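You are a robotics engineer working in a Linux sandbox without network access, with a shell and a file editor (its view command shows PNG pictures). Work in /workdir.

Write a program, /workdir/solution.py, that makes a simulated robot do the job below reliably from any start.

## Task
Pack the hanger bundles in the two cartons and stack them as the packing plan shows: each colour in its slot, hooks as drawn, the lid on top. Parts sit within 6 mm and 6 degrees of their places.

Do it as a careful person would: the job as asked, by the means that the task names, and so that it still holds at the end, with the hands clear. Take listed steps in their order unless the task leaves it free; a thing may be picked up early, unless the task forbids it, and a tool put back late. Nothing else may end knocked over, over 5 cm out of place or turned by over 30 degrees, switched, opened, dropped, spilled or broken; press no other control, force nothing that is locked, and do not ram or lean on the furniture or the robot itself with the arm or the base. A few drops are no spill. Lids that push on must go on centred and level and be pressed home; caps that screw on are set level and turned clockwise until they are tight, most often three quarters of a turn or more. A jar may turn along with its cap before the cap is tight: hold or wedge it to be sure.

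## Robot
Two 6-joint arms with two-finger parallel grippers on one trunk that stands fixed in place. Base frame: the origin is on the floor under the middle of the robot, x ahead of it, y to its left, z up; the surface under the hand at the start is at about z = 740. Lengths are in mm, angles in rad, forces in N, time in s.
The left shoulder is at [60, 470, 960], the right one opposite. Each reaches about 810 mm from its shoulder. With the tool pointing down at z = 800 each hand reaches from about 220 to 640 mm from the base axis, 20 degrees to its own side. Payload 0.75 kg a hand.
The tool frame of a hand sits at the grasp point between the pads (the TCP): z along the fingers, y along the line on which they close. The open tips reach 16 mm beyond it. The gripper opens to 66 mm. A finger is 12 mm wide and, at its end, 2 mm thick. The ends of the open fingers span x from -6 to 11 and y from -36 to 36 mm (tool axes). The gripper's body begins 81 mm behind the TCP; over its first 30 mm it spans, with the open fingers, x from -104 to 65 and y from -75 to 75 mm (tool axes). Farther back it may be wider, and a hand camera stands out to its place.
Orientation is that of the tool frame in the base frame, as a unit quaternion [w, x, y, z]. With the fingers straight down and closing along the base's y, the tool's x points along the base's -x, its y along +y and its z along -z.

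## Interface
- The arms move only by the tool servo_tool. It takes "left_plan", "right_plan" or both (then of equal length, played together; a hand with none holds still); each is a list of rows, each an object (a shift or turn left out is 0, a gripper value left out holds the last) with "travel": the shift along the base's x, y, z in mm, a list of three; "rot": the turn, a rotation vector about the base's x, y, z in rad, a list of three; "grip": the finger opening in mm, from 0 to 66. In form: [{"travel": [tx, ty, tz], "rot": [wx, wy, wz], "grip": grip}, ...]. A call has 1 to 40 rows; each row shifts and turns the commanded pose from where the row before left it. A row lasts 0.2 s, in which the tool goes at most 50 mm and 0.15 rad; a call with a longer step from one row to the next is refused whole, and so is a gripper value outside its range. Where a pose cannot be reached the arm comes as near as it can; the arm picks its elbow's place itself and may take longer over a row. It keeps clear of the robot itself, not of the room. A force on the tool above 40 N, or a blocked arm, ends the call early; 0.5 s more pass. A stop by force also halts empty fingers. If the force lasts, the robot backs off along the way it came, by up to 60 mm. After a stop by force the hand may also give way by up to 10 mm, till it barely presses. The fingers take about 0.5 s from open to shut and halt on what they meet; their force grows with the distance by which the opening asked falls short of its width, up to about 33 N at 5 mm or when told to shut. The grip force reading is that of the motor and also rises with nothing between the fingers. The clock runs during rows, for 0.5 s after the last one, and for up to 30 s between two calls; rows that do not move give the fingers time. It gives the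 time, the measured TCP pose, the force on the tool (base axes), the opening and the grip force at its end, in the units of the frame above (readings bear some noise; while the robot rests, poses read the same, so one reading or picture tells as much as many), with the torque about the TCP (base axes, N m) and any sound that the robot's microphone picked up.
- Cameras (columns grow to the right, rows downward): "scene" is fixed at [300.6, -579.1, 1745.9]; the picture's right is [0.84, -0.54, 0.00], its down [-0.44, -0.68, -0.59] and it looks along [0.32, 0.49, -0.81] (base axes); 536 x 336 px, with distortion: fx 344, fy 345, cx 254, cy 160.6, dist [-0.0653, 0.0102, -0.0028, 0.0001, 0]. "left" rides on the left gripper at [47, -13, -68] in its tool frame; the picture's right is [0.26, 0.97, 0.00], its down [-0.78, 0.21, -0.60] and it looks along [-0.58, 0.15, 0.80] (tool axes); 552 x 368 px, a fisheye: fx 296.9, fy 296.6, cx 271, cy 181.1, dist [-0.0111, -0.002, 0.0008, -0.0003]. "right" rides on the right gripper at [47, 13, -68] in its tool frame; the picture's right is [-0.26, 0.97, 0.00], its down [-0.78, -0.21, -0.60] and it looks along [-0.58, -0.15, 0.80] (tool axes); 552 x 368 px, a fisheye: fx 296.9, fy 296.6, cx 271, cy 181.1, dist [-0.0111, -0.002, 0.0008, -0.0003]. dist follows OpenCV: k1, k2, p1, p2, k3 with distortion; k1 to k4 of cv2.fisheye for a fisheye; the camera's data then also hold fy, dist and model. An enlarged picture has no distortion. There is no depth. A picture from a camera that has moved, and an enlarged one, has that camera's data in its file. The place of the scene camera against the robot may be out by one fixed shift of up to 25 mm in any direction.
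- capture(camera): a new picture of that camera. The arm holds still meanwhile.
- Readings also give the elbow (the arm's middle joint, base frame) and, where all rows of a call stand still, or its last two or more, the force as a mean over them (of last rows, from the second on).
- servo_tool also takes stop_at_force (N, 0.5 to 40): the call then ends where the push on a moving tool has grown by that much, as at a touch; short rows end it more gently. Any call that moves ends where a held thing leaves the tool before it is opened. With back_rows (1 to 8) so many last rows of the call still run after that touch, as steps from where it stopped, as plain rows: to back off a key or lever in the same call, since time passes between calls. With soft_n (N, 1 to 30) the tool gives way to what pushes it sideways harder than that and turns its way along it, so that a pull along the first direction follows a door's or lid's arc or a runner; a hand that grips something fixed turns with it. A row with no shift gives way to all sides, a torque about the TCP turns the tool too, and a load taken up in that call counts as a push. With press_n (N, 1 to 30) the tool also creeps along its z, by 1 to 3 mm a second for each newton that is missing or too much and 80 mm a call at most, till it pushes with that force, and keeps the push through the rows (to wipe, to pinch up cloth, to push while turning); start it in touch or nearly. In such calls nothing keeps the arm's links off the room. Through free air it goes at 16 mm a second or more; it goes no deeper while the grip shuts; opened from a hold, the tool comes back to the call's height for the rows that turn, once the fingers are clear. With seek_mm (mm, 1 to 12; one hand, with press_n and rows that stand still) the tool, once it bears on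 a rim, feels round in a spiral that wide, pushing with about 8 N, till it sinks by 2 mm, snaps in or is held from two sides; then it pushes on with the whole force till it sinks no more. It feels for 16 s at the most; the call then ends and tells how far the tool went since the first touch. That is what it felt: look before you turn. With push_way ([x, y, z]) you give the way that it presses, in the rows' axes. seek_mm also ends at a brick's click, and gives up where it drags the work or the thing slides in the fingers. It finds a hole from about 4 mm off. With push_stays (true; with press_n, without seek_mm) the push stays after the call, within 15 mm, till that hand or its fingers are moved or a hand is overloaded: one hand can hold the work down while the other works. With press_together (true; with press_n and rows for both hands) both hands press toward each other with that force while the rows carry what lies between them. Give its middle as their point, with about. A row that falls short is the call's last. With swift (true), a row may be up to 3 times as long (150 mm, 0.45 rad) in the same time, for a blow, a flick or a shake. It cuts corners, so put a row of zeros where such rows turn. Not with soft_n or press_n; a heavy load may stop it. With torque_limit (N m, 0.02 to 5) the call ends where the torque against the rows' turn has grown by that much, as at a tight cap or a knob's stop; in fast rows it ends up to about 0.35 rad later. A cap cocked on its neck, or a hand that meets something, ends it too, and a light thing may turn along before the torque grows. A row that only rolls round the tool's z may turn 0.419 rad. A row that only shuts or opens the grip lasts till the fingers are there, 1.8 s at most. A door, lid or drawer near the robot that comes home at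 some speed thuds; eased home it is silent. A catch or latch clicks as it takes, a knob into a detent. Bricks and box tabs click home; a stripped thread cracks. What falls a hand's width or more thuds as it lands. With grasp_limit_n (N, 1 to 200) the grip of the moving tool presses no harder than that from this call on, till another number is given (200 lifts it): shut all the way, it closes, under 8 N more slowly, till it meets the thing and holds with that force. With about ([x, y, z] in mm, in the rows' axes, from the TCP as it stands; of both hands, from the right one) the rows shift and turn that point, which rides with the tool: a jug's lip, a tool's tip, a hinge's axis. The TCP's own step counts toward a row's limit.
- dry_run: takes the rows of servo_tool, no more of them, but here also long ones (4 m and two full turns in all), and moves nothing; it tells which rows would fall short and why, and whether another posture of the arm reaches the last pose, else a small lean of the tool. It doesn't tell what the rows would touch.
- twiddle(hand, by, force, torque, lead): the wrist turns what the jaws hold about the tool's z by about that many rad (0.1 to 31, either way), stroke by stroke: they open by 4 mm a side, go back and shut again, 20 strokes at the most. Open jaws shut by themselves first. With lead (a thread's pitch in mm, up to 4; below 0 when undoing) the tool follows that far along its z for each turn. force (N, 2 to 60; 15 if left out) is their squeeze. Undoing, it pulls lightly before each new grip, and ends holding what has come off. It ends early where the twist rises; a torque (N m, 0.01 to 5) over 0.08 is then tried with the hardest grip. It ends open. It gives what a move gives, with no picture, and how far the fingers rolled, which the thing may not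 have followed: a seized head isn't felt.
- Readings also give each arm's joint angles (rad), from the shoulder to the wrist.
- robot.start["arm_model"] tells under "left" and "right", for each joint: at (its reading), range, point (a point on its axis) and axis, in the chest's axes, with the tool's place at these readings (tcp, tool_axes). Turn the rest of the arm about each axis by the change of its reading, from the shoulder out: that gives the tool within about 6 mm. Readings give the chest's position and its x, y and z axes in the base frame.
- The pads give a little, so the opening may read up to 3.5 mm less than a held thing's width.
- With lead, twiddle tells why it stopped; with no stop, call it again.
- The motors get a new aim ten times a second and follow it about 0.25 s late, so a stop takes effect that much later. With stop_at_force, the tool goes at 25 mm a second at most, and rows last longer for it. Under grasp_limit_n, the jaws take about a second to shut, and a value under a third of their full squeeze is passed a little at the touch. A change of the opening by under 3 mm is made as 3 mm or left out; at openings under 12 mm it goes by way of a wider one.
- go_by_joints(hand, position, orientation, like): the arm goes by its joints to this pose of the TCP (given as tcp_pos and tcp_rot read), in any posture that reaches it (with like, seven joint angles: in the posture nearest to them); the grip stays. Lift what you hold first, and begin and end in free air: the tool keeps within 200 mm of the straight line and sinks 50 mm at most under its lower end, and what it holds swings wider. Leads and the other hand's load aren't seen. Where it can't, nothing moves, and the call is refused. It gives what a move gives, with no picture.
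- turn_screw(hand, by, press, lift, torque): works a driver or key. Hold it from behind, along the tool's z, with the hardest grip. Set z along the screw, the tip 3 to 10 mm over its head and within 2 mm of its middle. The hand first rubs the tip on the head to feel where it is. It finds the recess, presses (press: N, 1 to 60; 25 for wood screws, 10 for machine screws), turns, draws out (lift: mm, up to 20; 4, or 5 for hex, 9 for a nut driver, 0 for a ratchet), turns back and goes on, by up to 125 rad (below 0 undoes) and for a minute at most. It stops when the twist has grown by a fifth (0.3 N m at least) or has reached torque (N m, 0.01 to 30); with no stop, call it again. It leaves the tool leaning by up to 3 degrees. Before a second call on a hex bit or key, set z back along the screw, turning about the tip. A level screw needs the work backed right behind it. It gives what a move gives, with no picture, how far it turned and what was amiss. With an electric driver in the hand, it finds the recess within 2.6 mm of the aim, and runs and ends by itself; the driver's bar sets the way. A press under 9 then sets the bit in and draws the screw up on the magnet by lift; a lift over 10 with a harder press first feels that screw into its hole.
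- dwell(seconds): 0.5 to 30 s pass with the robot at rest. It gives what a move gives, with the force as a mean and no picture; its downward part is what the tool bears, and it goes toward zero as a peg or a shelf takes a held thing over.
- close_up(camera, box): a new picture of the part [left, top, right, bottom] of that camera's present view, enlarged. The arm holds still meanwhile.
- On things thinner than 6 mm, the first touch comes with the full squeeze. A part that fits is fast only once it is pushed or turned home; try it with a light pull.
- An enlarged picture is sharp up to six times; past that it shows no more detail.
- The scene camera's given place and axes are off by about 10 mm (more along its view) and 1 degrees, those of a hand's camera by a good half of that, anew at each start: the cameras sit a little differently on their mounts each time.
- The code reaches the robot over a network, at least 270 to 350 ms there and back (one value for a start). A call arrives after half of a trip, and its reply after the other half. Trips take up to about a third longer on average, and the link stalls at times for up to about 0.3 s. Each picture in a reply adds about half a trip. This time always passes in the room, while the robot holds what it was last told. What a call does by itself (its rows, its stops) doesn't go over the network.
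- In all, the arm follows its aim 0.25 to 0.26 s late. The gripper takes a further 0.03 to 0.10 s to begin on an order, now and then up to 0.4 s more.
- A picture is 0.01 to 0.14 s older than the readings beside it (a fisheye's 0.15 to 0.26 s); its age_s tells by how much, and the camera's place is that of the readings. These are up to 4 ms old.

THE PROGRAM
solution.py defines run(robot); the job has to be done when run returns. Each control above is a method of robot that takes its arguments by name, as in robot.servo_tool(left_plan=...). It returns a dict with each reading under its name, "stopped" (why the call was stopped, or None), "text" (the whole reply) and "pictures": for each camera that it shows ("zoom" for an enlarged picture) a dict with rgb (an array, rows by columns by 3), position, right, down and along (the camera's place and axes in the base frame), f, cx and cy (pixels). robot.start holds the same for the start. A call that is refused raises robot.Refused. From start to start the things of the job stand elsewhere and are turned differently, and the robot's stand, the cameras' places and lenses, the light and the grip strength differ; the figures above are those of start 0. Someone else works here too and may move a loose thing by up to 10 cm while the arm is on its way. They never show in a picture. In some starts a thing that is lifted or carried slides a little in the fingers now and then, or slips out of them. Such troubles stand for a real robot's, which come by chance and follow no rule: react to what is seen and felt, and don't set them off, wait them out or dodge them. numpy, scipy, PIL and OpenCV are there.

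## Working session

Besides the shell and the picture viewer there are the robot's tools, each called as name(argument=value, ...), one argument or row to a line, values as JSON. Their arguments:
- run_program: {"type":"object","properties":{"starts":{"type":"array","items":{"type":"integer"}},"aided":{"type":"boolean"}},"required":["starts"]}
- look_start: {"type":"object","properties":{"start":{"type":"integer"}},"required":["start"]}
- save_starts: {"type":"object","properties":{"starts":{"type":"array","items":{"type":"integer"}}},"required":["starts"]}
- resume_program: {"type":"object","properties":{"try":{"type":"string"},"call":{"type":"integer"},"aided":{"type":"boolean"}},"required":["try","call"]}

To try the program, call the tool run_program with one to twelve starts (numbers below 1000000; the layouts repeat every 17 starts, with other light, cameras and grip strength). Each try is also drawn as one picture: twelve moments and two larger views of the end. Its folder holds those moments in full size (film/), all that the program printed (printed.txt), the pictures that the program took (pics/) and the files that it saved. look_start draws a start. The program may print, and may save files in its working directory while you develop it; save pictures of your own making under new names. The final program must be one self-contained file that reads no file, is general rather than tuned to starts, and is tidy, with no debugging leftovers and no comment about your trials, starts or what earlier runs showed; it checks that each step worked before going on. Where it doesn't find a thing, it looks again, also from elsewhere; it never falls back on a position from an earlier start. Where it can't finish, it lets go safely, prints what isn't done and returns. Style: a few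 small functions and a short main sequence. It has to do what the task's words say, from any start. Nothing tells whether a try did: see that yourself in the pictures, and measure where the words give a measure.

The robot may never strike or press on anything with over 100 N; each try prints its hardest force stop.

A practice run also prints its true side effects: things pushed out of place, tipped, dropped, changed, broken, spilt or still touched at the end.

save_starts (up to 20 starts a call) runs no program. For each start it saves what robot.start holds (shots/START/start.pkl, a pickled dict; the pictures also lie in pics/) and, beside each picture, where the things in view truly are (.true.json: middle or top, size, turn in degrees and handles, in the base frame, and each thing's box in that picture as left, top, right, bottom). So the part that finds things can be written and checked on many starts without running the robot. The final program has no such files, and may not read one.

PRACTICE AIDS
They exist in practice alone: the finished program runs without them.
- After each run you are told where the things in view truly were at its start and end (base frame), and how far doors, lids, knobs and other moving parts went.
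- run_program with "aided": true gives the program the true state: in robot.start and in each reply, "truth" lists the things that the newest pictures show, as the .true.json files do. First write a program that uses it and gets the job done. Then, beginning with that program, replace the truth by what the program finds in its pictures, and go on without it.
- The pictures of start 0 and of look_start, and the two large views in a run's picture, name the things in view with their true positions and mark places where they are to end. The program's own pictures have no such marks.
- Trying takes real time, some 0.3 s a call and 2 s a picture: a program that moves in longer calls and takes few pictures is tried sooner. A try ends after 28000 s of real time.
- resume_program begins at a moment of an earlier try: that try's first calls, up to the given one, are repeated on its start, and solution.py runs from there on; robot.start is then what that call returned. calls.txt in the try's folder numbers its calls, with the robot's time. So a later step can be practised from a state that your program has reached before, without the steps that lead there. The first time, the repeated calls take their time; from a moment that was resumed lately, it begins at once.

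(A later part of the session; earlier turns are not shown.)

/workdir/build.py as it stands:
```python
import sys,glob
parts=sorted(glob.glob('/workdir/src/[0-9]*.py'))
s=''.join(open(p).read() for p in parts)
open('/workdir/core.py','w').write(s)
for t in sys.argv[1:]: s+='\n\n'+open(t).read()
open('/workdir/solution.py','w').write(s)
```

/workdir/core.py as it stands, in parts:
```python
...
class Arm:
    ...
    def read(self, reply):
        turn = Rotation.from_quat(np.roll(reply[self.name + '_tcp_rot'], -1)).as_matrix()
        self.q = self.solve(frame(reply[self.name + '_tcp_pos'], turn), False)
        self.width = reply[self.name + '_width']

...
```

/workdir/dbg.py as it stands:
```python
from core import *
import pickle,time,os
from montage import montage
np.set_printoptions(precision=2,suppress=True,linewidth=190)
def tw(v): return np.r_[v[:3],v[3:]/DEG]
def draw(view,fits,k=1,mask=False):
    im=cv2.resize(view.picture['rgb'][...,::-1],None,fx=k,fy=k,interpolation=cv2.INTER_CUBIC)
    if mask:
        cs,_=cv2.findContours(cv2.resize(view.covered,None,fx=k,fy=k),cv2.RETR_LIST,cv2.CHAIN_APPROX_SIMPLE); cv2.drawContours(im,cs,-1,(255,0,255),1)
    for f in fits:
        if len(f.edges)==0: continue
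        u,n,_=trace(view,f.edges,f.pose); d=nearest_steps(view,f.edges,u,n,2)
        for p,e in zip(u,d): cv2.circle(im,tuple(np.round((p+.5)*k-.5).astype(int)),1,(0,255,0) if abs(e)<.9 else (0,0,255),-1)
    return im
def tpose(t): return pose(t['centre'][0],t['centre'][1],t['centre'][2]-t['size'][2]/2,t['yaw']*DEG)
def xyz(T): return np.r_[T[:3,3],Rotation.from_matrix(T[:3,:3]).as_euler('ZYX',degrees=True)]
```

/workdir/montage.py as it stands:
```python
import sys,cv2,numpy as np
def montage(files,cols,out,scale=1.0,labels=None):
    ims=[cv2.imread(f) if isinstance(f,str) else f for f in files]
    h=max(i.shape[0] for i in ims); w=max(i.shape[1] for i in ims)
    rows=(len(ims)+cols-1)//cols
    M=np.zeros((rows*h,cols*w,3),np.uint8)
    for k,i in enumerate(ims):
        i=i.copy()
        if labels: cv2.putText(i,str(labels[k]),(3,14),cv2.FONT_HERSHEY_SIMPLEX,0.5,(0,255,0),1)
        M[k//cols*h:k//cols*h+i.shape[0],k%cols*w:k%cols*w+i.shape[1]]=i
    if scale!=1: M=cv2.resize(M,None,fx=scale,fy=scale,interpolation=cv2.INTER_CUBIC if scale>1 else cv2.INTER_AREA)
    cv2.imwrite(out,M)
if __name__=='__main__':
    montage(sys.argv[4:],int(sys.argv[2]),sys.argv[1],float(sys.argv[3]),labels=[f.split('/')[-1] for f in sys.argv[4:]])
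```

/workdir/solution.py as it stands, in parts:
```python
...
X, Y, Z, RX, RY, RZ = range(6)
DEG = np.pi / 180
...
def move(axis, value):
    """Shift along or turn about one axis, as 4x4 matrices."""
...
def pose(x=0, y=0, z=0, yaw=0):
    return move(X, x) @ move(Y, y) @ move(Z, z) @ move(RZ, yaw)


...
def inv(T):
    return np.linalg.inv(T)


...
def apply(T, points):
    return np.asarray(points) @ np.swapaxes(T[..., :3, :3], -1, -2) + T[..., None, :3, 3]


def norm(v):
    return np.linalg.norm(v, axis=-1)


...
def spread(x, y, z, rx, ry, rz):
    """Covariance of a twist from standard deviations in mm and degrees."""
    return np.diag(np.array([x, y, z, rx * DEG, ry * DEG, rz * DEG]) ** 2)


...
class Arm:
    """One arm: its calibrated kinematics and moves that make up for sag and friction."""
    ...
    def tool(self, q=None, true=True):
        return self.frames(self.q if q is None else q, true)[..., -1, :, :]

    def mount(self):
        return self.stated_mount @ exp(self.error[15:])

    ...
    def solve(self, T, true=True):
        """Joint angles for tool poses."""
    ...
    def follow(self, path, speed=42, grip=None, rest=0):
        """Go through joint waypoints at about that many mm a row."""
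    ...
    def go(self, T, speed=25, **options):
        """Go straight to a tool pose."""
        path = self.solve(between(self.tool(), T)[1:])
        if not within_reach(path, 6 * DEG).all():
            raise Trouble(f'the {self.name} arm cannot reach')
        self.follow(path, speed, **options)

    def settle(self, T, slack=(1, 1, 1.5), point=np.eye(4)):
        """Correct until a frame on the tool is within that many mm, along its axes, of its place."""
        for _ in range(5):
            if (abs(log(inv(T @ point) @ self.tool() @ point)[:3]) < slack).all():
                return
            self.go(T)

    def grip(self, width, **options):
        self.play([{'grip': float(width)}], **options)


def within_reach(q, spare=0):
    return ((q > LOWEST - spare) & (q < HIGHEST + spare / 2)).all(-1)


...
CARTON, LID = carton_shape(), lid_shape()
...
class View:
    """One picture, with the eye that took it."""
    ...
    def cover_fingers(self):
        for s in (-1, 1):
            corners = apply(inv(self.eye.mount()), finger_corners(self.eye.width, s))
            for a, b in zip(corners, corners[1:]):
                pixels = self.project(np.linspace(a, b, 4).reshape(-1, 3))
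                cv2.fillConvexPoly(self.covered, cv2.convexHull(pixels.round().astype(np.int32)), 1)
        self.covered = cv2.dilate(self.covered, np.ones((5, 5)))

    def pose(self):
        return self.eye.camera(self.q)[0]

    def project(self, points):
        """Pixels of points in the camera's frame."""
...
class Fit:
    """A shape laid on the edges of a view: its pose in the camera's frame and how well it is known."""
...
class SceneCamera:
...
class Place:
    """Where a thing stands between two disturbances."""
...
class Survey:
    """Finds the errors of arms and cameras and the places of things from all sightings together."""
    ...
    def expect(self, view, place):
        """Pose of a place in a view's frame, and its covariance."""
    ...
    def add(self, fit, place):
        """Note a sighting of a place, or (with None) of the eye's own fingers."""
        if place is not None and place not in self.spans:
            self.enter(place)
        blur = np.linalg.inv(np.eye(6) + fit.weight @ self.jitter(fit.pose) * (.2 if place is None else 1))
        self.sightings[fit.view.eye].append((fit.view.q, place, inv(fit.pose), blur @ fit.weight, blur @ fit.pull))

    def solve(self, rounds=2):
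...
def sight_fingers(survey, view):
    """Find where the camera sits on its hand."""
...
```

View /workdir/v/a.png

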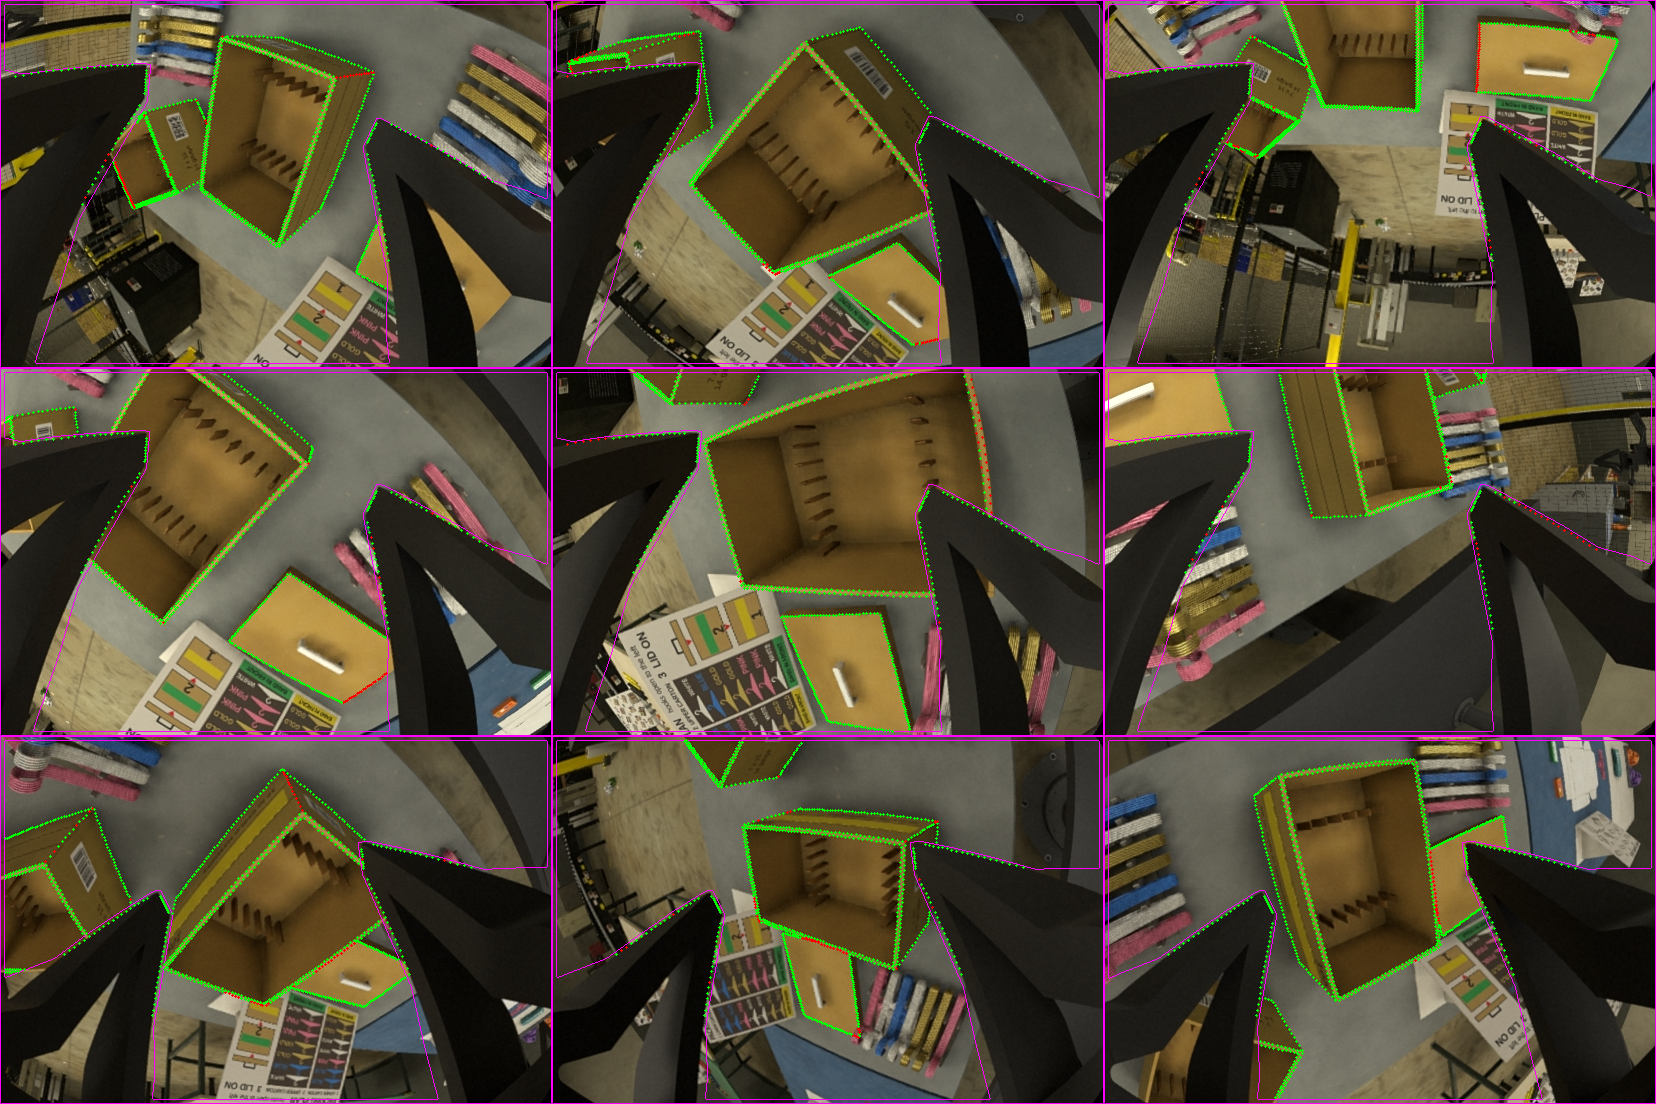

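```bash
cd /workdir; df -h . | tail -1; cat > rec.py <<'E'
"""dev only: record / replay the robot"""
import pickle,copy,glob,numpy as np,cv2,time
def strip(r):
    r=dict(r); r['pictures']={k:{a:b for a,b in v.items() if a!='rgb'} for k,v in r.get('pictures',{}).items()}; r.pop('text',None); return r
class Recorder:
    def __init__(s,robot):
        s.r=robot; s.start=robot.start; s.Refused=robot.Refused; s.f=open('rec.pkl','wb'); s.n=0; s.last=robot.start; s.put('start',{},robot.start)
    def put(s,name,kw,r):
        x=strip(r)
        if r.get('stopped') or 'sound' in r.get('text','').lower() or 'heard' in r.get('text','').lower(): x['text']=r.get('text')
        pickle.dump((s.n,name,kw,x),s.f); s.f.flush()
    def note(s,*a): pickle.dump((s.n,'note',a,None),s.f); s.f.flush()
    def __getattr__(s,name):
        def call(**kw):
            s.n+=1
            r=getattr(s.r,name)(**kw); s.put(name,kw,r); s.last=r; return r
        return call
def load(d):
    f=open(d+'/rec.pkl','rb'); out=[]
    while True:
        try: out.append(pickle.load(f))
        except EOFError: return out
def fill(d,n,r):
    r=dict(r); r['pictures']={k:dict(v,rgb=cv2.imread(f'{d}/pics/{n:03d}_{k}.png')[...,::-1].copy()) for k,v in r['pictures'].items()}; return r
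E
cat > e1.py <<'E'
import sys; sys.path.insert(0,'/workdir')
from rec import Recorder
from dbg import xyz,tpose,tw
import pickle
DOWN=np.diag([-1.,1,-1,1])
def hand(x,y,z,head,tilt=0,roll=0): return pose(x,y,z,head*DEG)@move(RY,-tilt*DEG)@move(RX,roll*DEG)@DOWN
def grasp(x,y,z,head,tilt,depth): return hand(x,y,z,head,tilt)@pose(-3.4,0,depth-16)
def up(T,z): return pose(z=z)@T
class Lab:
    def __init__(s,robot):
        s.r=Recorder(robot); s.arms={h:Arm(s.r,h) for h in ('left','right')}; s.cam=SceneCamera(robot.start['pictures']['scene']); s.S=Survey(list(s.arms.values())+[s.cam])
        s.B={}
        for n in ('yellow','green','lid'): s.pin(n)
    def truth(s,n): return [t for t in s.r.last['truth'] if n in t['name']]
    def pin(s,n):
        t=s.truth(n)
        if t: s.B[n]=(Place(tpose(t[0]),spread(.7,.7,.4,.05,.05,.4)),LID if n=='lid' else CARTON)
    def look(s,a):
        v=View(s.r.capture(camera=a.name)['pictures'][a.name],a)
        if a.width>40: sight_fingers(s.S,v); s.S.solve()
        v.cover_fingers(); o=''
        for n,(p,sh) in s.B.items():
            Z,cov=s.S.expect(v,p); f=Fit(v,sh,Z,cov,[(inv(v.pose())@p2.pose(),s2.boxes) for p2,s2 in s.B.values() if p2 is not p])
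            if f.share>.6 and f.count>50: s.S.add(f,p); s.S.solve(); o+=f' {n}:{f.share:.2f}'
        s.r.note('view',a.name,v.pose(),a.tool(),a.mount(),a.width); print(s.r.n,'look',o); return v
    def to(s,a,T,**k):
        q=a.solve(T)
        if not within_reach(q): print('unreachable',np.degrees(q).round()); return
        a.follow([q],**k)
    def survey(s,a,P):
        for r,ang,z,head,tilt,roll in ((300,0,1080,0,0,0),(330,30,1050,50,10,15),(380,50,1040,-10,-10,-10),(380,10,1050,70,0,-20),(420,40,1030,40,20,0),(330,20,1060,-40,-5,10)):
            g=-a.side; s.to(a,hand(60+r*np.cos(ang*DEG),g*(-470+r*np.sin(ang*DEG)),z,g*head,tilt,g*roll),rest=1); s.look(a)
    def zoom(s,P,size):
        c=s.r.start['pictures']['scene']; v=View(c,s.cam); u=v.project(apply(inv(v.pose()),[P]))[0]; w=size*c['f']/norm(np.array(P)-c['position'])/2
        s.r.close_up(camera='scene',box=[float(x) for x in (max(0,u[0]-w),max(0,u[1]-w*.62),min(535,u[0]+w),min(335,u[1]+w*.62))])
    def say(s,a,tag,n=None,near=None):
        r=s.r.last; o=f"{s.r.n} {tag} tool {xyz(a.tool()@DOWN).round(1)} w {a.width}"
        if n:
            t=s.truth(n)
            if near is not None: t=[min(t,key=lambda t:norm(np.array(t['centre'])-near))]
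            o+=' '+str([(k['centre'],k['yaw'],k['tilt'],k['foot_top_z']) for k in t])
        print(o, r.get(a.name+'_grasp_force'),r.get(a.name+'_force'))
    def take(s,a,G,w,back=40,**k):
        s.to(a,up(G,90),grip=w); a.go(G@move(Z,-back)); a.settle(G@move(Z,-back)); s.look(a); a.go(G,15); a.settle(G); a.grip(0,**k)
def bundles(L,a):
    b=sorted([t for t in L.truth('bundle') if t['centre'][1]<0],key=lambda t:t['centre'][0]); c=b[0]['centre']
    for x,z,tilt in ((190,960,10),(150,950,25)):
        L.to(a,hand(x,c[1],z,0,tilt),rest=2); L.look(a); L.r.close_up(camera='right',box=[130,0,420,230])
    for head,dy in ((90,-120),(-90,120)):
        L.to(a,hand(400,c[1]+dy,960,head*.8,0),rest=2); L.look(a)
    for t,tilt,depth in ((b[0],0,11),(b[1],35,11)):
        B=tpose(t); n=t['name']; c=np.array(t['centre']); G=B@hand(0,0,107,180,tilt)@pose(-3.4,0,-20+depth-16)
        L.to(a,up(G,90),grip=27); a.go(up(G,40)); a.settle(up(G,40)); L.look(a); a.go(G,15); a.settle(G); L.look(a); L.say(a,'at',n,c)
        a.grip(0); L.say(a,'shut',n,c); L.look(a); a.go(up(G,70)); L.say(a,'lift70',n,c); a.go(up(G,150)); L.say(a,'lift',n,c); L.look(a); L.zoom(c+[0,0,150],400)
        H=pose(330,-90,960,-np.pi/2)@inv(B)@G if tilt==0 else pose(400,-90,920,-np.pi/2)@inv(B)@G
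        L.to(a,H,rest=1); c2=(a.tool()@inv(G)@B)[:3,3]+[0,0,63]; L.say(a,f'held {c2.round(1)}',n,c2); L.look(a); L.zoom(c2,330)
        l=L.arms['left']; L.to(l,hand(250,150,1050,-60,25),rest=1); L.look(l); L.to(l,hand(300,400,1100,0,0))
        L.to(a,up(G,150)); a.go(up(G,60)); a.settle(up(G,60)); L.say(a,'over',n,c); a.go(up(G,22),15); L.say(a,'in',n,c); a.grip(27); a.go(up(G,80)); L.say(a,'dropped',n,c); L.look(a)
def carry(L,a,n,g,goal,lift=40,z=0):
    B=L.B[n][0].pose(); G=B@g
    L.take(a,G,30); L.say(a,'shut',n); del L.B[n]; L.look(a); a.go(up(G,lift),15,rest=2); L.say(a,'lift',n); L.look(a); L.zoom(B[:3,3]+[0,0,110],500)
    if goal is None: return G
    a.go(up(goal@g,lift),25,rest=2); L.say(a,'moved',n); L.look(a); L.zoom(goal[:3,3]+[0,0,110],500); a.go(goal@g,10); L.say(a,'down',n); a.grip(30); a.go(goal@g@move(Z,-60)); L.say(a,'off',n); L.pin(n); L.look(a)
def run(robot):
    L=Lab(robot); x=L.truth('yellow')[0]['centre'][0]; R,Lf=L.arms['right'],L.arms['left']
    L.to(Lf,hand(280,520,1100,0,0)); 
    if x==517:
        L.to(R,hand(280,-520,1100,0,0)); L.survey(Lf,None); L.to(Lf,hand(280,520,1100,0,0)); L.survey(R,None); bundles(L,R)
    if x==460:
        L.survey(R,None); carry(L,R,'yellow',grasp(0,90,152,180,10,35),pose(420,20,740,95*DEG))
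        carry(L,R,'yellow',grasp(-137.5,0,152,-90,0,35),pose(380,30,740,80*DEG))
    if x==410:
        L.survey(R,None); Y=L.B['yellow'][0].pose(); g=grasp(0,90,152,0,25,35); B=L.B['green'][0].pose(); G=carry(L,R,'green',g,None,60)
        R.go(up(pose(-60,40)@G,190)); L.say(R,'high','green'); R.go(up(Y@g,190)); L.say(R,'over','green'); L.look(R); L.zoom(Y[:3,3]+[0,0,170],500)
        R.settle(up(Y@g,175)); L.say(R,'over','green'); R.go(up(Y@g,146),8); L.say(R,'down','green'); R.grip(30); R.go(up(Y@g,146)@move(Z,-60)); L.say(R,'off','carton'); L.look(R); L.zoom(Y[:3,3]+[0,0,170],500)
    if x==456:
        L.to(R,hand(280,-520,1100,0,0)); L.survey(Lf,None); B=L.B['lid'][0].pose(); Y=L.B['yellow'][0].pose()
        for head in (-60,0,40): L.to(Lf,hand(520,330,960,head,0),rest=1); L.look(Lf)
        g=grasp(0,0,50,0,0,16); G=B@g; L.take(Lf,G,40); L.say(Lf,'shut','lid'); del L.B['lid']; L.look(Lf); Lf.go(up(G,180),15); L.say(Lf,'lift','lid'); L.look(Lf); L.zoom(B[:3,3]+[0,0,200],450)
        E=Y@pose(0,0,135,np.pi)@g; Lf.go(up(E,50)); Lf.settle(up(E,50)); L.say(Lf,'over','lid'); L.look(Lf); L.zoom(Y[:3,3]+[0,0,170],450); Lf.go(E,8); L.say(Lf,'down','lid'); Lf.grip(40); Lf.go(up(E,70)); L.say(Lf,'off','carton'); L.look(Lf); L.zoom(Y[:3,3]+[0,0,170],450)
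E
python3 build.py e1.py; python3 -c "
import solution as s,pickle,numpy as np
from solution import *
class R: start=pickle.load(open('shots/0/start.pkl','rb'))
a=Arm(R,'right');l=Arm(R,'left')
for T in (pose(460,22,740,168*DEG)@grasp(0,90,152,180,10,35),pose(420,20,780,95*DEG)@grasp(0,90,152,180,10,35),pose(420,20,740,95*DEG)@grasp(-137.5,0,152,-90,0,35),pose(675,-346,800,66*DEG)@grasp(0,90,152,0,25,35),pose(615,-306,930,66*DEG)@grasp(0,90,152,0,25,35),pose(410,-49,930,0)@grasp(0,90,152,0,25,35),pose(410,-49,930,0)@grasp(0,-90,152,0,25,35),pose(675,-346,740,66*DEG)@grasp(0,-90,152,0,25,35),hand(190,-295,960,0,10),hand(150,-295,950,0,25)): print(np.degrees(a.solve(T)).round())
for T in (pose(604,307,920,-96*DEG)@grasp(0,0,50,0,0,16),pose(456,11,925,9*DEG)@grasp(0,0,50,0,0,16),hand(250,150,1050,-60,25)): print(np.degrees(l.solve(T)).round())
"
```

```text
/dev/vda        252G  1.7G   80G   3% /
[49. 43. 60. -9. 72. 64.]
[ 62.  54.  32.  -6. 102. 147.]
[43. 37. 70.  0. 73. 38.]
[ 11.  34.  67.  22.  66. -62.]
[ 17.  21.  63.  19.  79. -50.]
[ 62.  52.  11. -22. 103.  54.]
[ 50.  14.  74. -19.  76.  52.]
[  2.  70.  11.  22.  87. -63.]
[ 61. -27. 136. -10.  67.  65.]
[ 88. -30. 144. -27.  68.  99.]
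[-17.  59.  11.   0. 110.  79.]
[-49.  59.  11.   0. 109. -58.]
[-59. -13. 110.  -0.  58.   1.]
```

```bash
cd /workdir; python3 - <<'E'
s=open('e1.py').read()
s=s.replace("grasp(0,90,152,180,10,35),pose(420,20,740,95*DEG))","grasp(0,90,152,180,0,35),pose(400,15,740,95*DEG))")
s=s.replace("Y=L.B['yellow'][0].pose(); g=grasp(0,90,152,0,25,35)","Y=L.B['yellow'][0].pose()@pose(yaw=np.pi); g=grasp(0,90,152,0,0,35)")
s=s.replace("R.go(up(pose(-60,40)@G,190))","R.go(up(pose(-20,0)@G,100)); R.go(up(pose(-40,0)@G,150)); R.go(up(pose(-100,10)@G,190))")
s=s.replace("g=grasp(0,0,50,0,0,16); G=B@g","g=grasp(0,0,50,0,35,16); G=B@g").replace("Lf.go(up(G,180),15)","Lf.go(up(G,60),15); Lf.go(up(pose(-40,0)@G,160),15); Lf.go(up(pose(-90,0)@G,200),15)")
s=s.replace("s.to(a,up(G,90),grip=w)","s.to(a,up(pose(-40,0)@G,90),grip=w)")
open('e1.py','w').write(s)
E
python3 build.py e1.py
```

```text
(no output)
```

run_program(
  starts=[14,2,1,3],
  aided=true,
)

```text
start 14: the program ran to its end; ended at 151 s after 90 calls; force stops 0; side effects: none; picture: runs/010_start14/film.png
truly, at the start (base frame, mm): yellow banded carton middle [517.0, 49.0, 816.0], turned -5.0 degrees; green banded carton middle [706.0, -291.0, 816.0], turned 129.0 degrees; carton lid middle [648.0, 386.0, 765.0], turned -88.0 degrees; gold hanger bundle middle [370.0, -300.0, 808.0], turned -94.0 degrees; gold hanger bundle middle [374.0, 407.0, 808.0], turned -97.0 degrees; white hanger bundle middle [457.0, -306.0, 808.0], turned -94.0 degrees; white hanger bundle middle [461.0, 397.0, 808.0], turned 83.0 degrees; pink hanger bundle middle [317.0, 414.0, 808.0], turned -97.0 degrees; blue hanger bundle middle [312.0, -295.0, 808.0], turned -94.0 degrees; blue hanger bundle middle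 [428.0, -304.0, 808.0], turned -94.0 degrees; white hanger bundle middle [403.0, 404.0, 808.0], turned -97.0 degrees; pink hanger bundle middle [486.0, -308.0, 808.0], turned -94.0 degrees; pink hanger bundle middle [489.0, 394.0, 808.0], turned -97.0 degrees; gold hanger bundle middle [345.0, 411.0, 808.0], turned 83.0 degrees; gold hanger bundle middle [399.0, -302.0, 808.0], turned 86.0 degrees; blue hanger bundle middle [432.0, 401.0, 808.0], turned -97.0 degrees
truly, at the end (base frame, mm): yellow banded carton middle [517.0, 49.0, 816.0], turned -5.0 degrees; green banded carton middle [706.0, -291.0, 816.0], turned 129.0 degrees; carton lid middle [648.0, 386.0, 765.0], turned -88.0 degrees; gold hanger bundle middle [358.0, -302.0, 851.0], turned -94.0 degrees; gold hanger bundle middle [374.0, 407.0, 808.0], turned -97.0 degrees; white hanger bundle middle [457.0, -306.0, 808.0], turned -94.0 degrees; white hanger bundle middle [461.0, 397.0, 808.0], turned 83.0 degrees; pink hanger bundle middle [317.0, 414.0, 808.0], turned -97.0 degrees; blue hanger bundle middle [314.0, -295.0, 808.0], turned -94.0 degrees; blue hanger bundle middle [428.0, -304.0, 808.0], turned -94.0 degrees; white hanger bundle middle [403.0, 404.0, 808.0], turned -97.0 degrees; pink hanger bundle middle [486.0, -308.0, 808.0], turned -94.0 degrees; pink hanger bundle middle [489.0, 394.0, 808.0], turned -97.0 degrees; gold hanger bundle middle [345.0, 411.0, 808.0], turned 83.0 degrees; gold hanger bundle middle [399.0, -302.0, 808.0], turned 86.0 degrees; blue hanger bundle middle [432.0, 401.0, 808.0], turned -97.0 degrees
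0.    -0.2] w 26.9 [([312.0, -295.0, 808.0], -94.0, 0, [744.0, 871.0])] None None
44 shut tool [ 311.5 -291.6  874.7   85.8    0.1   -0.1] w 16.5 [([313.0, -296.0, 808.0], -94.0, 1, [744.0, 872.0])] 22.8 [0.7, 0.0, 7.6]
45 look 
46 lift70 tool [ 310.5 -294.2  938.9   85.9    0.7    1.2] w 16.5 [([312.0, -299.0, 871.0], -94.0, 1, [807.0, 936.0])] 23.9 [-1.1, -0.3, -8.6]
47 lift tool [ 310.2 -291.2 1025.5   86.     0.     0.2] w 16.5 [([428.0, -304.0, 808.0], -94.0, 0, [744.0, 871.0])] 23.3 [1.5, -0.2, -8.5]
48 look  yellow:0.68 green:0.88
50 held [ 331.4  -89.7 1026.2] tool [ 330.5  -86.1 1095.2   90.1    0.1   -0.4] w 16.5 [([334.0, -92.0, 1026.0], -90.0, 1, [961.0, 1090.0])] 23.0 [-9.0, -13.9, -11.2]
51 look  yellow:0.75 green:0.99
54 look  yellow:1.00 green:0.86 lid:0.95
59 over tool [ 312.1 -292.1  936.3   86.1    0.1   -0. ] w 16.5 [([315.0, -296.0, 869.0], -94.0, 1, [804.0, 933.0])] 22.7 [-7.2, -5.0, -4.4]
60 in tool [ 312.5 -291.2  899.1   85.8   -0.2   -0.2] w 16.5 [([314.0, -295.0, 832.0], -94.0, 0, [767.0, 897.0])] 23.0 [0.9, 1.3, 2.2]
62 dropped tool [ 314.  -292.   953.1   86.4    0.5    0.2] w 27.4 [([314.0, -295.0, 808.0], -94.0, 0, [744.0, 871.0])] 0.0 [-0.2, -1.7, -5.3]
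63 look  yellow:0.88
66 look  yellow:0.74
68 look 
68 at tool [ 370.2 -311.2  874.4   85.9  -35.     0.3] w 27.4 [([370.0, -300.0, 808.0], -94.0, 0, [744.0, 871.0])] None None
69 shut tool [ 369.3 -310.4  873.5   86.1  -35.2    0.2] w 16.5 [([371.0, -300.0, 808.0], -94.0, 1, [744.0, 872.0])] 22.8 [1.8, -1.9, 7.2]
70 look 
71 lift70 tool [ 365.5 -312.4  938.7   85.2  -35.     1.3] w 16.5 [([399.0, -302.0, 808.0], 86.0, 0, [744.0, 871.0])] 23.4 [-0.8, 1.1, -9.7]
72 lift tool [ 369.3 -309.7 1021.8   86.2  -34.9    0.5] w 16.5 [([399.0, -302.0, 808.0], 86.0, 0, [744.0, 871.0])] 23.4 [0.0, 0.5, -9.5]
73 look  green:0.83
75 held [399.5 -91.8 984.9] tool [ 398.3 -103.1 1051.3   90.1  -34.9   -0.6] w 16.5 [([401.0, -95.0, 984.0], -91.0, 1, [920.0, 1049.0])] 22.4 [-8.0, -7.3, -5.1]
76 look  yellow:0.81
79 look  yellow:0.95 green:0.77 lid:0.98
86 over tool [ 369.3 -311.1  933.4   85.6  -35.     0.4] w 16.5 [([399.0, -302.0, 808.0], 86.0, 0, [744.0, 871.0])] 23.0 [-0.5, 0.3, -8.7]
87 in tool [ 379.2 -312.6  915.3   86.4  -36.2   -3. ] w 14.6 [([399.0, -302.0, 808.0], 86.0, 0, [744.0, 871.0])] 23.3 [0.8, -4.9, 20.8]
89 dropped tool [ 361.8 -311.4  939.3   85.8  -34.3    1.7] w 26.6 [([399.0, -302.0, 808.0], 86.0, 0, [744.0, 871.0])] 0.2 [-0.9, -0.4, -6.2]
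90 look  yellow:0.82 green:0.74

start 2: the program ran to its end; ended at 78 s after 51 calls; force stops 0; side effects: none; picture: runs/010_start2/film.png
truly, at the start (base frame, mm): yellow banded carton middle [460.0, 22.0, 816.0], turned 168.0 degrees; green banded carton middle [752.0, -280.0, 816.0], turned 154.0 degrees; carton lid middle [589.0, 387.0, 765.0], turned -91.0 degrees; gold hanger bundle middle [351.0, -293.0, 808.0], turned -90.0 degrees; gold hanger bundle middle [311.0, 397.0, 808.0], turned -82.0 degrees; white hanger bundle middle [438.0, -294.0, 808.0], turned -90.0 degrees; white hanger bundle middle [397.0, 410.0, 808.0], turned 98.0 degrees; pink hanger bundle middle [253.0, 388.0, 808.0], turned -82.0 degrees; blue hanger bundle middle [293.0, -293.0, 808.0], turned -90.0 degrees; blue hanger bundle middle [409.0, -294.0, 808.0], turned -90.0 degrees; white hanger bundle middle [340.0, 401.0, 808.0], turned -82.0 degrees; pink hanger bundle middle [467.0, -294.0, 808.0], turned -90.0 degrees; pink hanger bundle middle [426.0, 414.0, 808.0], turned -82.0 degrees; gold hanger bundle middle [282.0, 393.0, 808.0], turned 98.0 degrees; gold hanger bundle middle [380.0, -293.0, 808.0], turned 90.0 degrees; blue hanger bundle middle [368.0, 405.0, 808.0], turned -82.0 degrees
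truly, at the end (base frame, mm): yellow banded carton middle [377.0, 29.0, 816.0], turned 80.0 degrees; green banded carton middle [752.0, -280.0, 816.0], turned 154.0 degrees; carton lid middle [589.0, 387.0, 765.0], turned -91.0 degrees; gold hanger bundle middle [351.0, -293.0, 808.0], turned -90.0 degrees; gold hanger bundle middle [311.0, 397.0, 808.0], turned -82.0 degrees; white hanger bundle middle [438.0, -294.0, 808.0], turned -90.0 degrees; white hanger bundle middle [397.0, 410.0, 808.0], turned 98.0 degrees; pink hanger bundle middle [253.0, 388.0, 808.0], turned -82.0 degrees; blue hanger bundle middle [293.0, -293.0, 808.0], turned -90.0 degrees; blue hanger bundle middle [409.0, -294.0, 808.0], turned -90.0 degrees; white hanger bundle middle [340.0, 401.0, 808.0], turned -82.0 degrees; pink hanger bundle middle [467.0, -294.0, 808.0], turned -90.0 degrees; pink hanger bundle middle [426.0, 414.0, 808.0], turned -82.0 degrees; gold hanger bundle middle [282.0, 393.0, 808.0], turned 98.0 degrees; gold hanger bundle middle [380.0, -293.0, 808.0], turned 90.0 degrees; blue hanger bundle middle [368.0, 405.0, 808.0], turned -82.0 degrees
3 look  green:1.00
5 look  yellow:0.88 green:0.91 lid:0.94
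7 look  yellow:0.81 green:0.92
9 look  yellow:0.87 green:0.96 lid:0.98
11 look  yellow:0.94 green:0.90
13 look  green:0.98
18 look 
22 shut tool [445.6 -65.7 872.4 -11.5  -0.1   0.1] w 4.3 [([460.0, 22.0, 816.0], 168.0, 0, [740.0, 892.0])] 27.0 [-6.6, -7.5, 0.7]
23 look 
24 lift tool [442.2 -67.6 905.8 -11.4   0.5  -0.9] w 4.3 [([456.0, 19.0, 846.0], 169.0, 2, [766.0, 926.0])] 27.3 [-0.5, -2.1, -6.0]
25 look 
27 moved tool [310.5   5.  912.  -85.3  -0.1   0.2] w 4.3 [([401.0, 16.0, 853.0], 95.0, 1, [776.0, 931.0])] 27.1 [6.5, 10.1, -2.7]
28 look 
30 down tool [311.    4.9 877.4 -85.2   0.5   0.2] w 4.3 [([402.0, 16.0, 819.0], 95.0, 1, [740.0, 898.0])] 27.5 [1.1, 3.2, 1.9]
32 off tool [309.8   2.5 932.5 -84.7  -0.   -0.2] w 29.5 [([401.0, 17.0, 816.0], 95.0, 0, [740.0, 892.0])] 0.0 [-1.3, -1.3, -6.1]
33 look 
37 look 
40 shut tool [ 416.8 -119.3  872.2    4.9   -0.2   -0.1] w 4.3 [([401.0, 16.0, 816.0], 95.0, 0, [740.0, 892.0])] 27.6 [7.3, 8.0, 2.5]
41 look 
42 lift tool [ 413.2 -122.7  905.8    4.9    0.9   -0.9] w 4.7 [([396.0, 10.0, 844.0], 95.0, 2, [761.0, 927.0])] 27.1 [-1.3, -0.1, -8.0]
43 look 
45 moved tool [ 360.1 -105.6  912.5   -9.8   -0.    -0.1] w 4.7 [([378.0, 28.0, 852.0], 80.0, 2, [771.0, 932.0])] 26.7 [8.5, 9.1, -2.0]
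46 look 
48 down tool [ 359.2 -104.2  877.5   -9.8   -0.2    0.6] w 4.7 [([378.0, 30.0, 819.0], 80.0, 1, [740.0, 897.0])] 27.2 [1.7, 2.6, 2.2]
50 off tool [ 360.2 -109.2  931.8  -10.3   -0.1   -0.1] w 29.5 [([377.0, 29.0, 816.0], 80.0, 0, [740.0, 892.0])] 0.1 [0.2, -0.9, -5.6]
51 look

start 1: the program ran to its end; ended at 72 s after 44 calls; force stops 0; side effects: none; picture: runs/010_start1/film.png
truly, at the start (base frame, mm): yellow banded carton middle [410.0, -49.0, 816.0], turned 1.0 degrees; green banded carton middle [675.0, -346.0, 816.0], turned 66.0 degrees; carton lid middle [646.0, 253.0, 765.0], turned -95.0 degrees; gold hanger bundle middle [352.0, -350.0, 808.0], turned -91.0 degrees; gold hanger bundle middle [364.0, 233.0, 808.0], turned -95.0 degrees; white hanger bundle middle [439.0, -352.0, 808.0], turned -91.0 degrees; white hanger bundle middle [450.0, 225.0, 808.0], turned 85.0 degrees; pink hanger bundle middle [306.0, 238.0, 808.0], turned -95.0 degrees; blue hanger bundle middle [294.0, -349.0, 808.0], turned -91.0 degrees; blue hanger bundle middle [410.0, -351.0, 808.0], turned -91.0 degrees; white hanger bundle middle [393.0, 230.0, 808.0], turned -95.0 degrees; pink hanger bundle middle [468.0, -352.0, 808.0], turned -91.0 degrees; pink hanger bundle middle [479.0, 223.0, 808.0], turned -95.0 degrees; gold hanger bundle middle [335.0, 235.0, 808.0], turned 85.0 degrees; gold hanger bundle middle [381.0, -350.0, 808.0], turned 89.0 degrees; blue hanger bundle middle [422.0, 228.0, 808.0], turned -95.0 degrees
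truly, at the end (base frame, mm): yellow banded carton middle [410.0, -49.0, 816.0], turned 1.0 degrees; green banded carton middle [410.0, -48.0, 960.0], turned -179.0 degrees; carton lid middle [646.0, 253.0, 765.0], turned -95.0 degrees; gold hanger bundle middle [352.0, -350.0, 808.0], turned -91.0 degrees; gold hanger bundle middle [364.0, 233.0, 808.0], turned -95.0 degrees; white hanger bundle middle [439.0, -352.0, 808.0], turned -91.0 degrees; white hanger bundle middle [450.0, 225.0, 808.0], turned 85.0 degrees; pink hanger bundle middle [306.0, 238.0, 808.0], turned -95.0 degrees; blue hanger bundle middle [294.0, -349.0, 808.0], turned -91.0 degrees; blue hanger bundle middle [410.0, -351.0, 808.0], turned -91.0 degrees; white hanger bundle middle [393.0, 230.0, 808.0], turned -95.0 degrees; pink hanger bundle middle [468.0, -352.0, 808.0], turned -91.0 degrees; pink hanger bundle middle [479.0, 223.0, 808.0], turned -95.0 degrees; gold hanger bundle middle [335.0, 235.0, 808.0], turned 85.0 degrees; gold hanger bundle middle [381.0, -350.0, 808.0], turned 89.0 degrees; blue hanger bundle middle [422.0, 228.0, 808.0], turned -95.0 degrees
3 look  green:0.93
5 look  yellow:0.88 green:0.87 lid:0.99
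7 look  yellow:0.87 green:0.91
9 look  yellow:0.84 green:0.92 lid:0.98
11 look  yellow:0.90 green:0.82 lid:0.97
13 look  green:0.92
17 look  green:0.77
24 shut tool [ 595.2 -307.5  875.9   65.9   -0.1   -0.1] w 4.5 [([674.0, -346.0, 816.0], 66.0, 0, [740.0, 892.0])] 30.8 [-12.0, -3.3, 0.1]
25 look 
26 lift tool [ 594.2 -307.5  928.5   65.6    0.6    0.7] w 4.5 [([672.0, -347.0, 866.0], 66.0, 2, [786.0, 946.0])] 30.7 [-7.5, -2.1, -6.1]
27 look 
31 high tool [ 496.2 -297.6 1063.8   66.2   -0.2   -0.2] w 4.5 [([576.0, -336.0, 1001.0], 66.0, 1, [924.0, 1079.0])] 30.8 [13.5, 4.1, 1.2]
32 over tool [ 406.6 -139.1 1065.1 -179.6    0.3   -0. ] w 4.5 [([411.0, -51.0, 1002.0], -180.0, 1, [923.0, 1081.0])] 31.2 [-9.5, -8.8, -8.3]
33 look 
39 over tool [ 408.  -137.5 1047.4 -178.9    0.4   -0.2] w 4.5 [([411.0, -49.0, 985.0], -179.0, 1, [905.0, 1064.0])] 31.0 [11.0, 8.8, 3.6]
40 down tool [ 406.  -137.4 1022.6 -179.1    0.4   -0.4] w 4.5 [([409.0, -48.0, 961.0], -179.0, 1, [884.0, 1039.0])] 31.4 [5.1, 3.8, -0.7]
42 off tool [ 406.5 -139.4 1080.9 -179.2   -0.    -0.1] w 30.4 [([410.0, -49.0, 816.0], 1.0, 0, [740.0, 892.0]), ([410.0, -48.0, 960.0], -179.0, 0, [884.0, 1036.0]), ([646.0, 253.0, 765.0], -95.0, 0, [740.0, 790.0])] 0.1 [-10.4, -8.2, -6.4]
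43 look

start 3: the program ran to its end; ended at 78 s after 40 calls; force stops 0; side effects: none; picture: runs/010_start3/film.png
truly, at the start (base frame, mm): yellow banded carton middle [456.0, 11.0, 816.0], turned -171.0 degrees; green banded carton middle [616.0, -340.0, 816.0], turned -103.0 degrees; carton lid middle [604.0, 307.0, 765.0], turned -96.0 degrees; gold hanger bundle middle [320.0, -321.0, 808.0], turned -85.0 degrees; gold hanger bundle middle [318.0, 327.0, 808.0], turned -100.0 degrees; white hanger bundle middle [407.0, -313.0, 808.0], turned -85.0 degrees; white hanger bundle middle [404.0, 311.0, 808.0], turned 80.0 degrees; pink hanger bundle middle [261.0, 337.0, 808.0], turned -100.0 degrees; blue hanger bundle middle [262.0, -326.0, 808.0], turned -85.0 degrees; blue hanger bundle middle [378.0, -316.0, 808.0], turned -85.0 degrees; white hanger bundle middle [347.0, 321.0, 808.0], turned -100.0 degrees; pink hanger bundle middle [436.0, -310.0, 808.0], turned -85.0 degrees; pink hanger bundle middle [432.0, 306.0, 808.0], turned -100.0 degrees; gold hanger bundle middle [290.0, 332.0, 808.0], turned 80.0 degrees; gold hanger bundle middle [349.0, -318.0, 808.0], turned 95.0 degrees; blue hanger bundle middle [375.0, 316.0, 808.0], turned -100.0 degrees
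truly, at the end (base frame, mm): yellow banded carton middle [456.0, 11.0, 816.0], turned -171.0 degrees; green banded carton middle [616.0, -340.0, 816.0], turned -103.0 degrees; carton lid middle [458.0, 11.0, 895.0], turned 9.0 degrees; gold hanger bundle middle [320.0, -321.0, 808.0], turned -85.0 degrees; gold hanger bundle middle [318.0, 327.0, 808.0], turned -100.0 degrees; white hanger bundle middle [407.0, -313.0, 808.0], turned -85.0 degrees; white hanger bundle middle [404.0, 311.0, 808.0], turned 80.0 degrees; pink hanger bundle middle [261.0, 337.0, 808.0], turned -100.0 degrees; blue hanger bundle middle [262.0, -326.0, 808.0], turned -85.0 degrees; blue hanger bundle middle [378.0, -316.0, 808.0], turned -85.0 degrees; white hanger bundle middle [347.0, 321.0, 808.0], turned -100.0 degrees; pink hanger bundle middle [436.0, -310.0, 808.0], turned -85.0 degrees; pink hanger bundle middle [432.0, 306.0, 808.0], turned -100.0 degrees; gold hanger bundle middle [290.0, 332.0, 808.0], turned 80.0 degrees; gold hanger bundle middle [349.0, -318.0, 808.0], turned 95.0 degrees; blue hanger bundle middle [375.0, 316.0, 808.0], turned -100.0 degrees
4 look  lid:1.00
6 look  yellow:0.95 green:0.72 lid:0.75
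8 look  yellow:0.81 lid:1.00
10 look  yellow:0.89 lid:0.97
12 look  yellow:0.98 green:0.64 lid:0.97
14 look  yellow:0.94 lid:1.00
16 look  yellow:0.90 lid:1.00
18 look  lid:1.00
20 look  lid:1.00
23 look  yellow:0.73 lid:1.00
25 shut tool [604.2 305.3 791.4 -95.9 -35.2  -0. ] w 13.0 [([603.0, 307.0, 765.0], -96.0, 0, [740.0, 790.0])] 32.9 [-13.5, 1.2, 4.1]
26 look 
29 lift tool [515.8 304.8 993.2 -96.4 -35.2   0.4] w 13.0 [([515.0, 306.0, 965.0], -96.0, 0, [939.0, 991.0])] 33.2 [12.8, -1.1, 0.7]
30 look  green:0.71
33 over tool [456.9  10.2 976.3   9.7 -34.9  -0.6] w 13.0 [([455.0, 10.0, 947.0], 9.0, 0, [922.0, 973.0])] 32.8 [-9.5, 14.5, -3.6]
34 look 
36 down tool [459.9  10.3 928.2   9.1 -35.1  -0.2] w 13.0 [([458.0, 11.0, 900.0], 9.0, 0, [874.0, 925.0])] 33.0 [0.9, -1.8, 3.8]
38 off tool [457.3  11.3 990.    9.2 -34.8   0.1] w 40.0 [([456.0, 11.0, 816.0], -171.0, 0, [740.0, 892.0]), ([616.0, -340.0, 816.0], -103.0, 0, [740.0, 892.0]), ([458.0, 11.0, 895.0], 9.0, 0, [870.0, 920.0])] 0.1 [-8.7, 13.6, -4.9]
39 look  green:0.63
```

```bash
cd /workdir
P=runs/010_start14/pics; ls $P | grep png | tr '\n' ' '; head -30 runs/010_start14/printed.txt;  python3 montage.py v/a.png 3 1 $P/04[0-9]_right.png $P/051_right.png $P/06[0-9]_right.png $P/07[0-9]_right.png; python3 montage.py v/b.png 3 1 $P/*zoom.png $P/054_left.png $P/079_left.png $P/090_right.png
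```

```text
000_left.png 000_right.png 000_scene.png 005_left.png 008_left.png 010_left.png 013_left.png 015_left.png 018_left.png 022_right.png 024_right.png 027_right.png 029_right.png 032_right.png 034_right.png 037_right.png 038_zoom.png 040_right.png 041_zoom.png 044_right.png 047_right.png 052_right.png 054_right.png 057_right.png 061_right.png 062_zoom.png 064_right.png 065_zoom.png 068_left.png 079_right.png 083_right.png 085_right.png 088_right.png 091_right.png 092_zoom.png 095_right.png 096_zoom.png 098_left.png 111_right.png 4 look  lid:0.93
6 look  yellow:0.95 green:0.77
8 look  yellow:0.97 lid:0.95
10 look  yellow:0.96 green:0.93 lid:0.86
12 look  yellow:0.99 green:0.85 lid:0.97
14 look  yellow:0.97 lid:0.95
17 look  green:0.92
19 look  yellow:0.80 green:0.94 lid:1.00
21 look  green:0.96
23 look  yellow:0.82 green:0.96
25 look  yellow:0.88 green:0.95
27 look  green:0.92
29 look  green:0.76
32 look  green:0.65
35 look  yellow:0.96 green:0.94
37 look 
41 look  yellow:0.80
43 look  yellow:0.85
43 at tool [ 311.8 -291.3  875.4   85.8    0.    -0.2] w 26.9 [([312.0, -295.0, 808.0], -94.0, 0, [744.0, 871.0])] None None
44 shut tool [ 311.5 -291.6  874.7   85.8    0.1   -0.1] w 16.5 [([313.0, -296.0, 808.0], -94.0, 1, [744.0, 872.0])] 22.8 [0.7, 0.0, 7.6]
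45 look 
46 lift70 tool [ 310.5 -294.2  938.9   85.9    0.7    1.2] w 16.5 [([312.0, -299.0, 871.0], -94.0, 1, [807.0, 936.0])] 23.9 [-1.1, -0.3, -8.6]
47 lift tool [ 310.2 -291.2 1025.5   86.     0.     0.2] w 16.5 [([428.0, -304.0, 808.0], -94.0, 0, [744.0, 871.0])] 23.3 [1.5, -0.2, -8.5]
48 look  yellow:0.68 green:0.88
50 held [ 331.4  -89.7 1026.2] tool [ 330.5  -86.1 1095.2   90.1    0.1   -0.4] w 16.5 [([334.0, -92.0, 1026.0], -90.0, 1, [961.0, 1090.0])] 23.0 [-9.0, -13.9, -11.2]
51 look  yellow:0.75 green:0.99
54 look  yellow:1.00 green:0.86 lid:0.95
59 over tool [ 312.1 -292.1  936.3   86.1    0.1   -0. ] w 16.5 [([315.0, -296.0, 869.0], -94.0, 1, [804.0, 933.0])] 22.7 [-7.2, -5.0, -4.4]
60 in tool [ 312.5 -291.2  899.1   85.8   -0.2   -0.2] w 16.5 [([314.0, -295.0, 832.0], -94.0, 0, [767.0, 897.0])] 23.0 [0.9, 1.3, 2.2]
62 dropped tool [ 314.  -292.   953.1   86.4    0.5    0.2] w 27.4 [([314.0, -295.0, 808.0], -94.0, 0, [744.0, 871.0])] 0.0 [-0.2, -1.7, -5.3][ WARN:0@0.022] global loadsave.cpp:275 findDecoder imread_('runs/010_start14/pics/051_right.png'): can't open/read file: check file path/integrity
Traceback (most recent call last):
  File "/workdir/montage.py", line 14, in <module>
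    montage(sys.argv[4:],int(sys.argv[2]),sys.argv[1],float(sys.argv[3]),labels=[f.split('/')[-1] for f in sys.argv[4:]])
    ~~~~~~~^^^^^^^^^^^^^^^^^^^^^^^^^^^^^^^^^^^^^^^^^^^^^^^^^^^^^^^^^^^^^^^^^^^^^^^^^^^^^^^^^^^^^^^^^^^^^^^^^^^^^^^^^^^^^^
  File "/workdir/montage.py", line 4, in montage
    h=max(i.shape[0] for i in ims); w=max(i.shape[1] for i in ims)
  File "/workdir/montage.py", line 4, in <genexpr>
    h=max(i.shape[0] for i in ims); w=max(i.shape[1] for i in ims)
          ^^^^^^^
AttributeError: 'NoneType' object has no attribute 'shape'
[ WARN:0@0.039] global loadsave.cpp:275 findDecoder imread_('runs/010_start14/pics/054_left.png'): can't open/read file: check file path/integrity
[ WARN:0@0.039] global loadsave.cpp:275 findDecoder imread_('runs/010_start14/pics/079_left.png'): can't open/read file: check file path/integrity
[ WARN:0@0.039] global loadsave.cpp:275 findDecoder imread_('runs/010_start14/pics/090_right.png'): can't open/read file: check file path/integrity
Traceback (most recent call last):
  File "/workdir/montage.py", line 14, in <module>
    montage(sys.argv[4:],int(sys.argv[2]),sys.argv[1],float(sys.argv[3]),labels=[f.split('/')[-1] for f in sys.argv[4:]])
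    ~~~~~~~^^^^^^^^^^^^^^^^^^^^^^^^^^^^^^^^^^^^^^^^^^^^^^^^^^^^^^^^^^^^^^^^^^^^^^^^^^^^^^^^^^^^^^^^^^^^^^^^^^^^^^^^^^^^^^
  File "/workdir/montage.py", line 4, in montage
    h=max(i.shape[0] for i in ims); w=max(i.shape[1] for i in ims)
  File "/workdir/montage.py", line 4, in <genexpr>
    h=max(i.shape[0] for i in ims); w=max(i.shape[1] for i in ims)
          ^^^^^^^
AttributeError: 'NoneType' object has no attribute 'shape'
```

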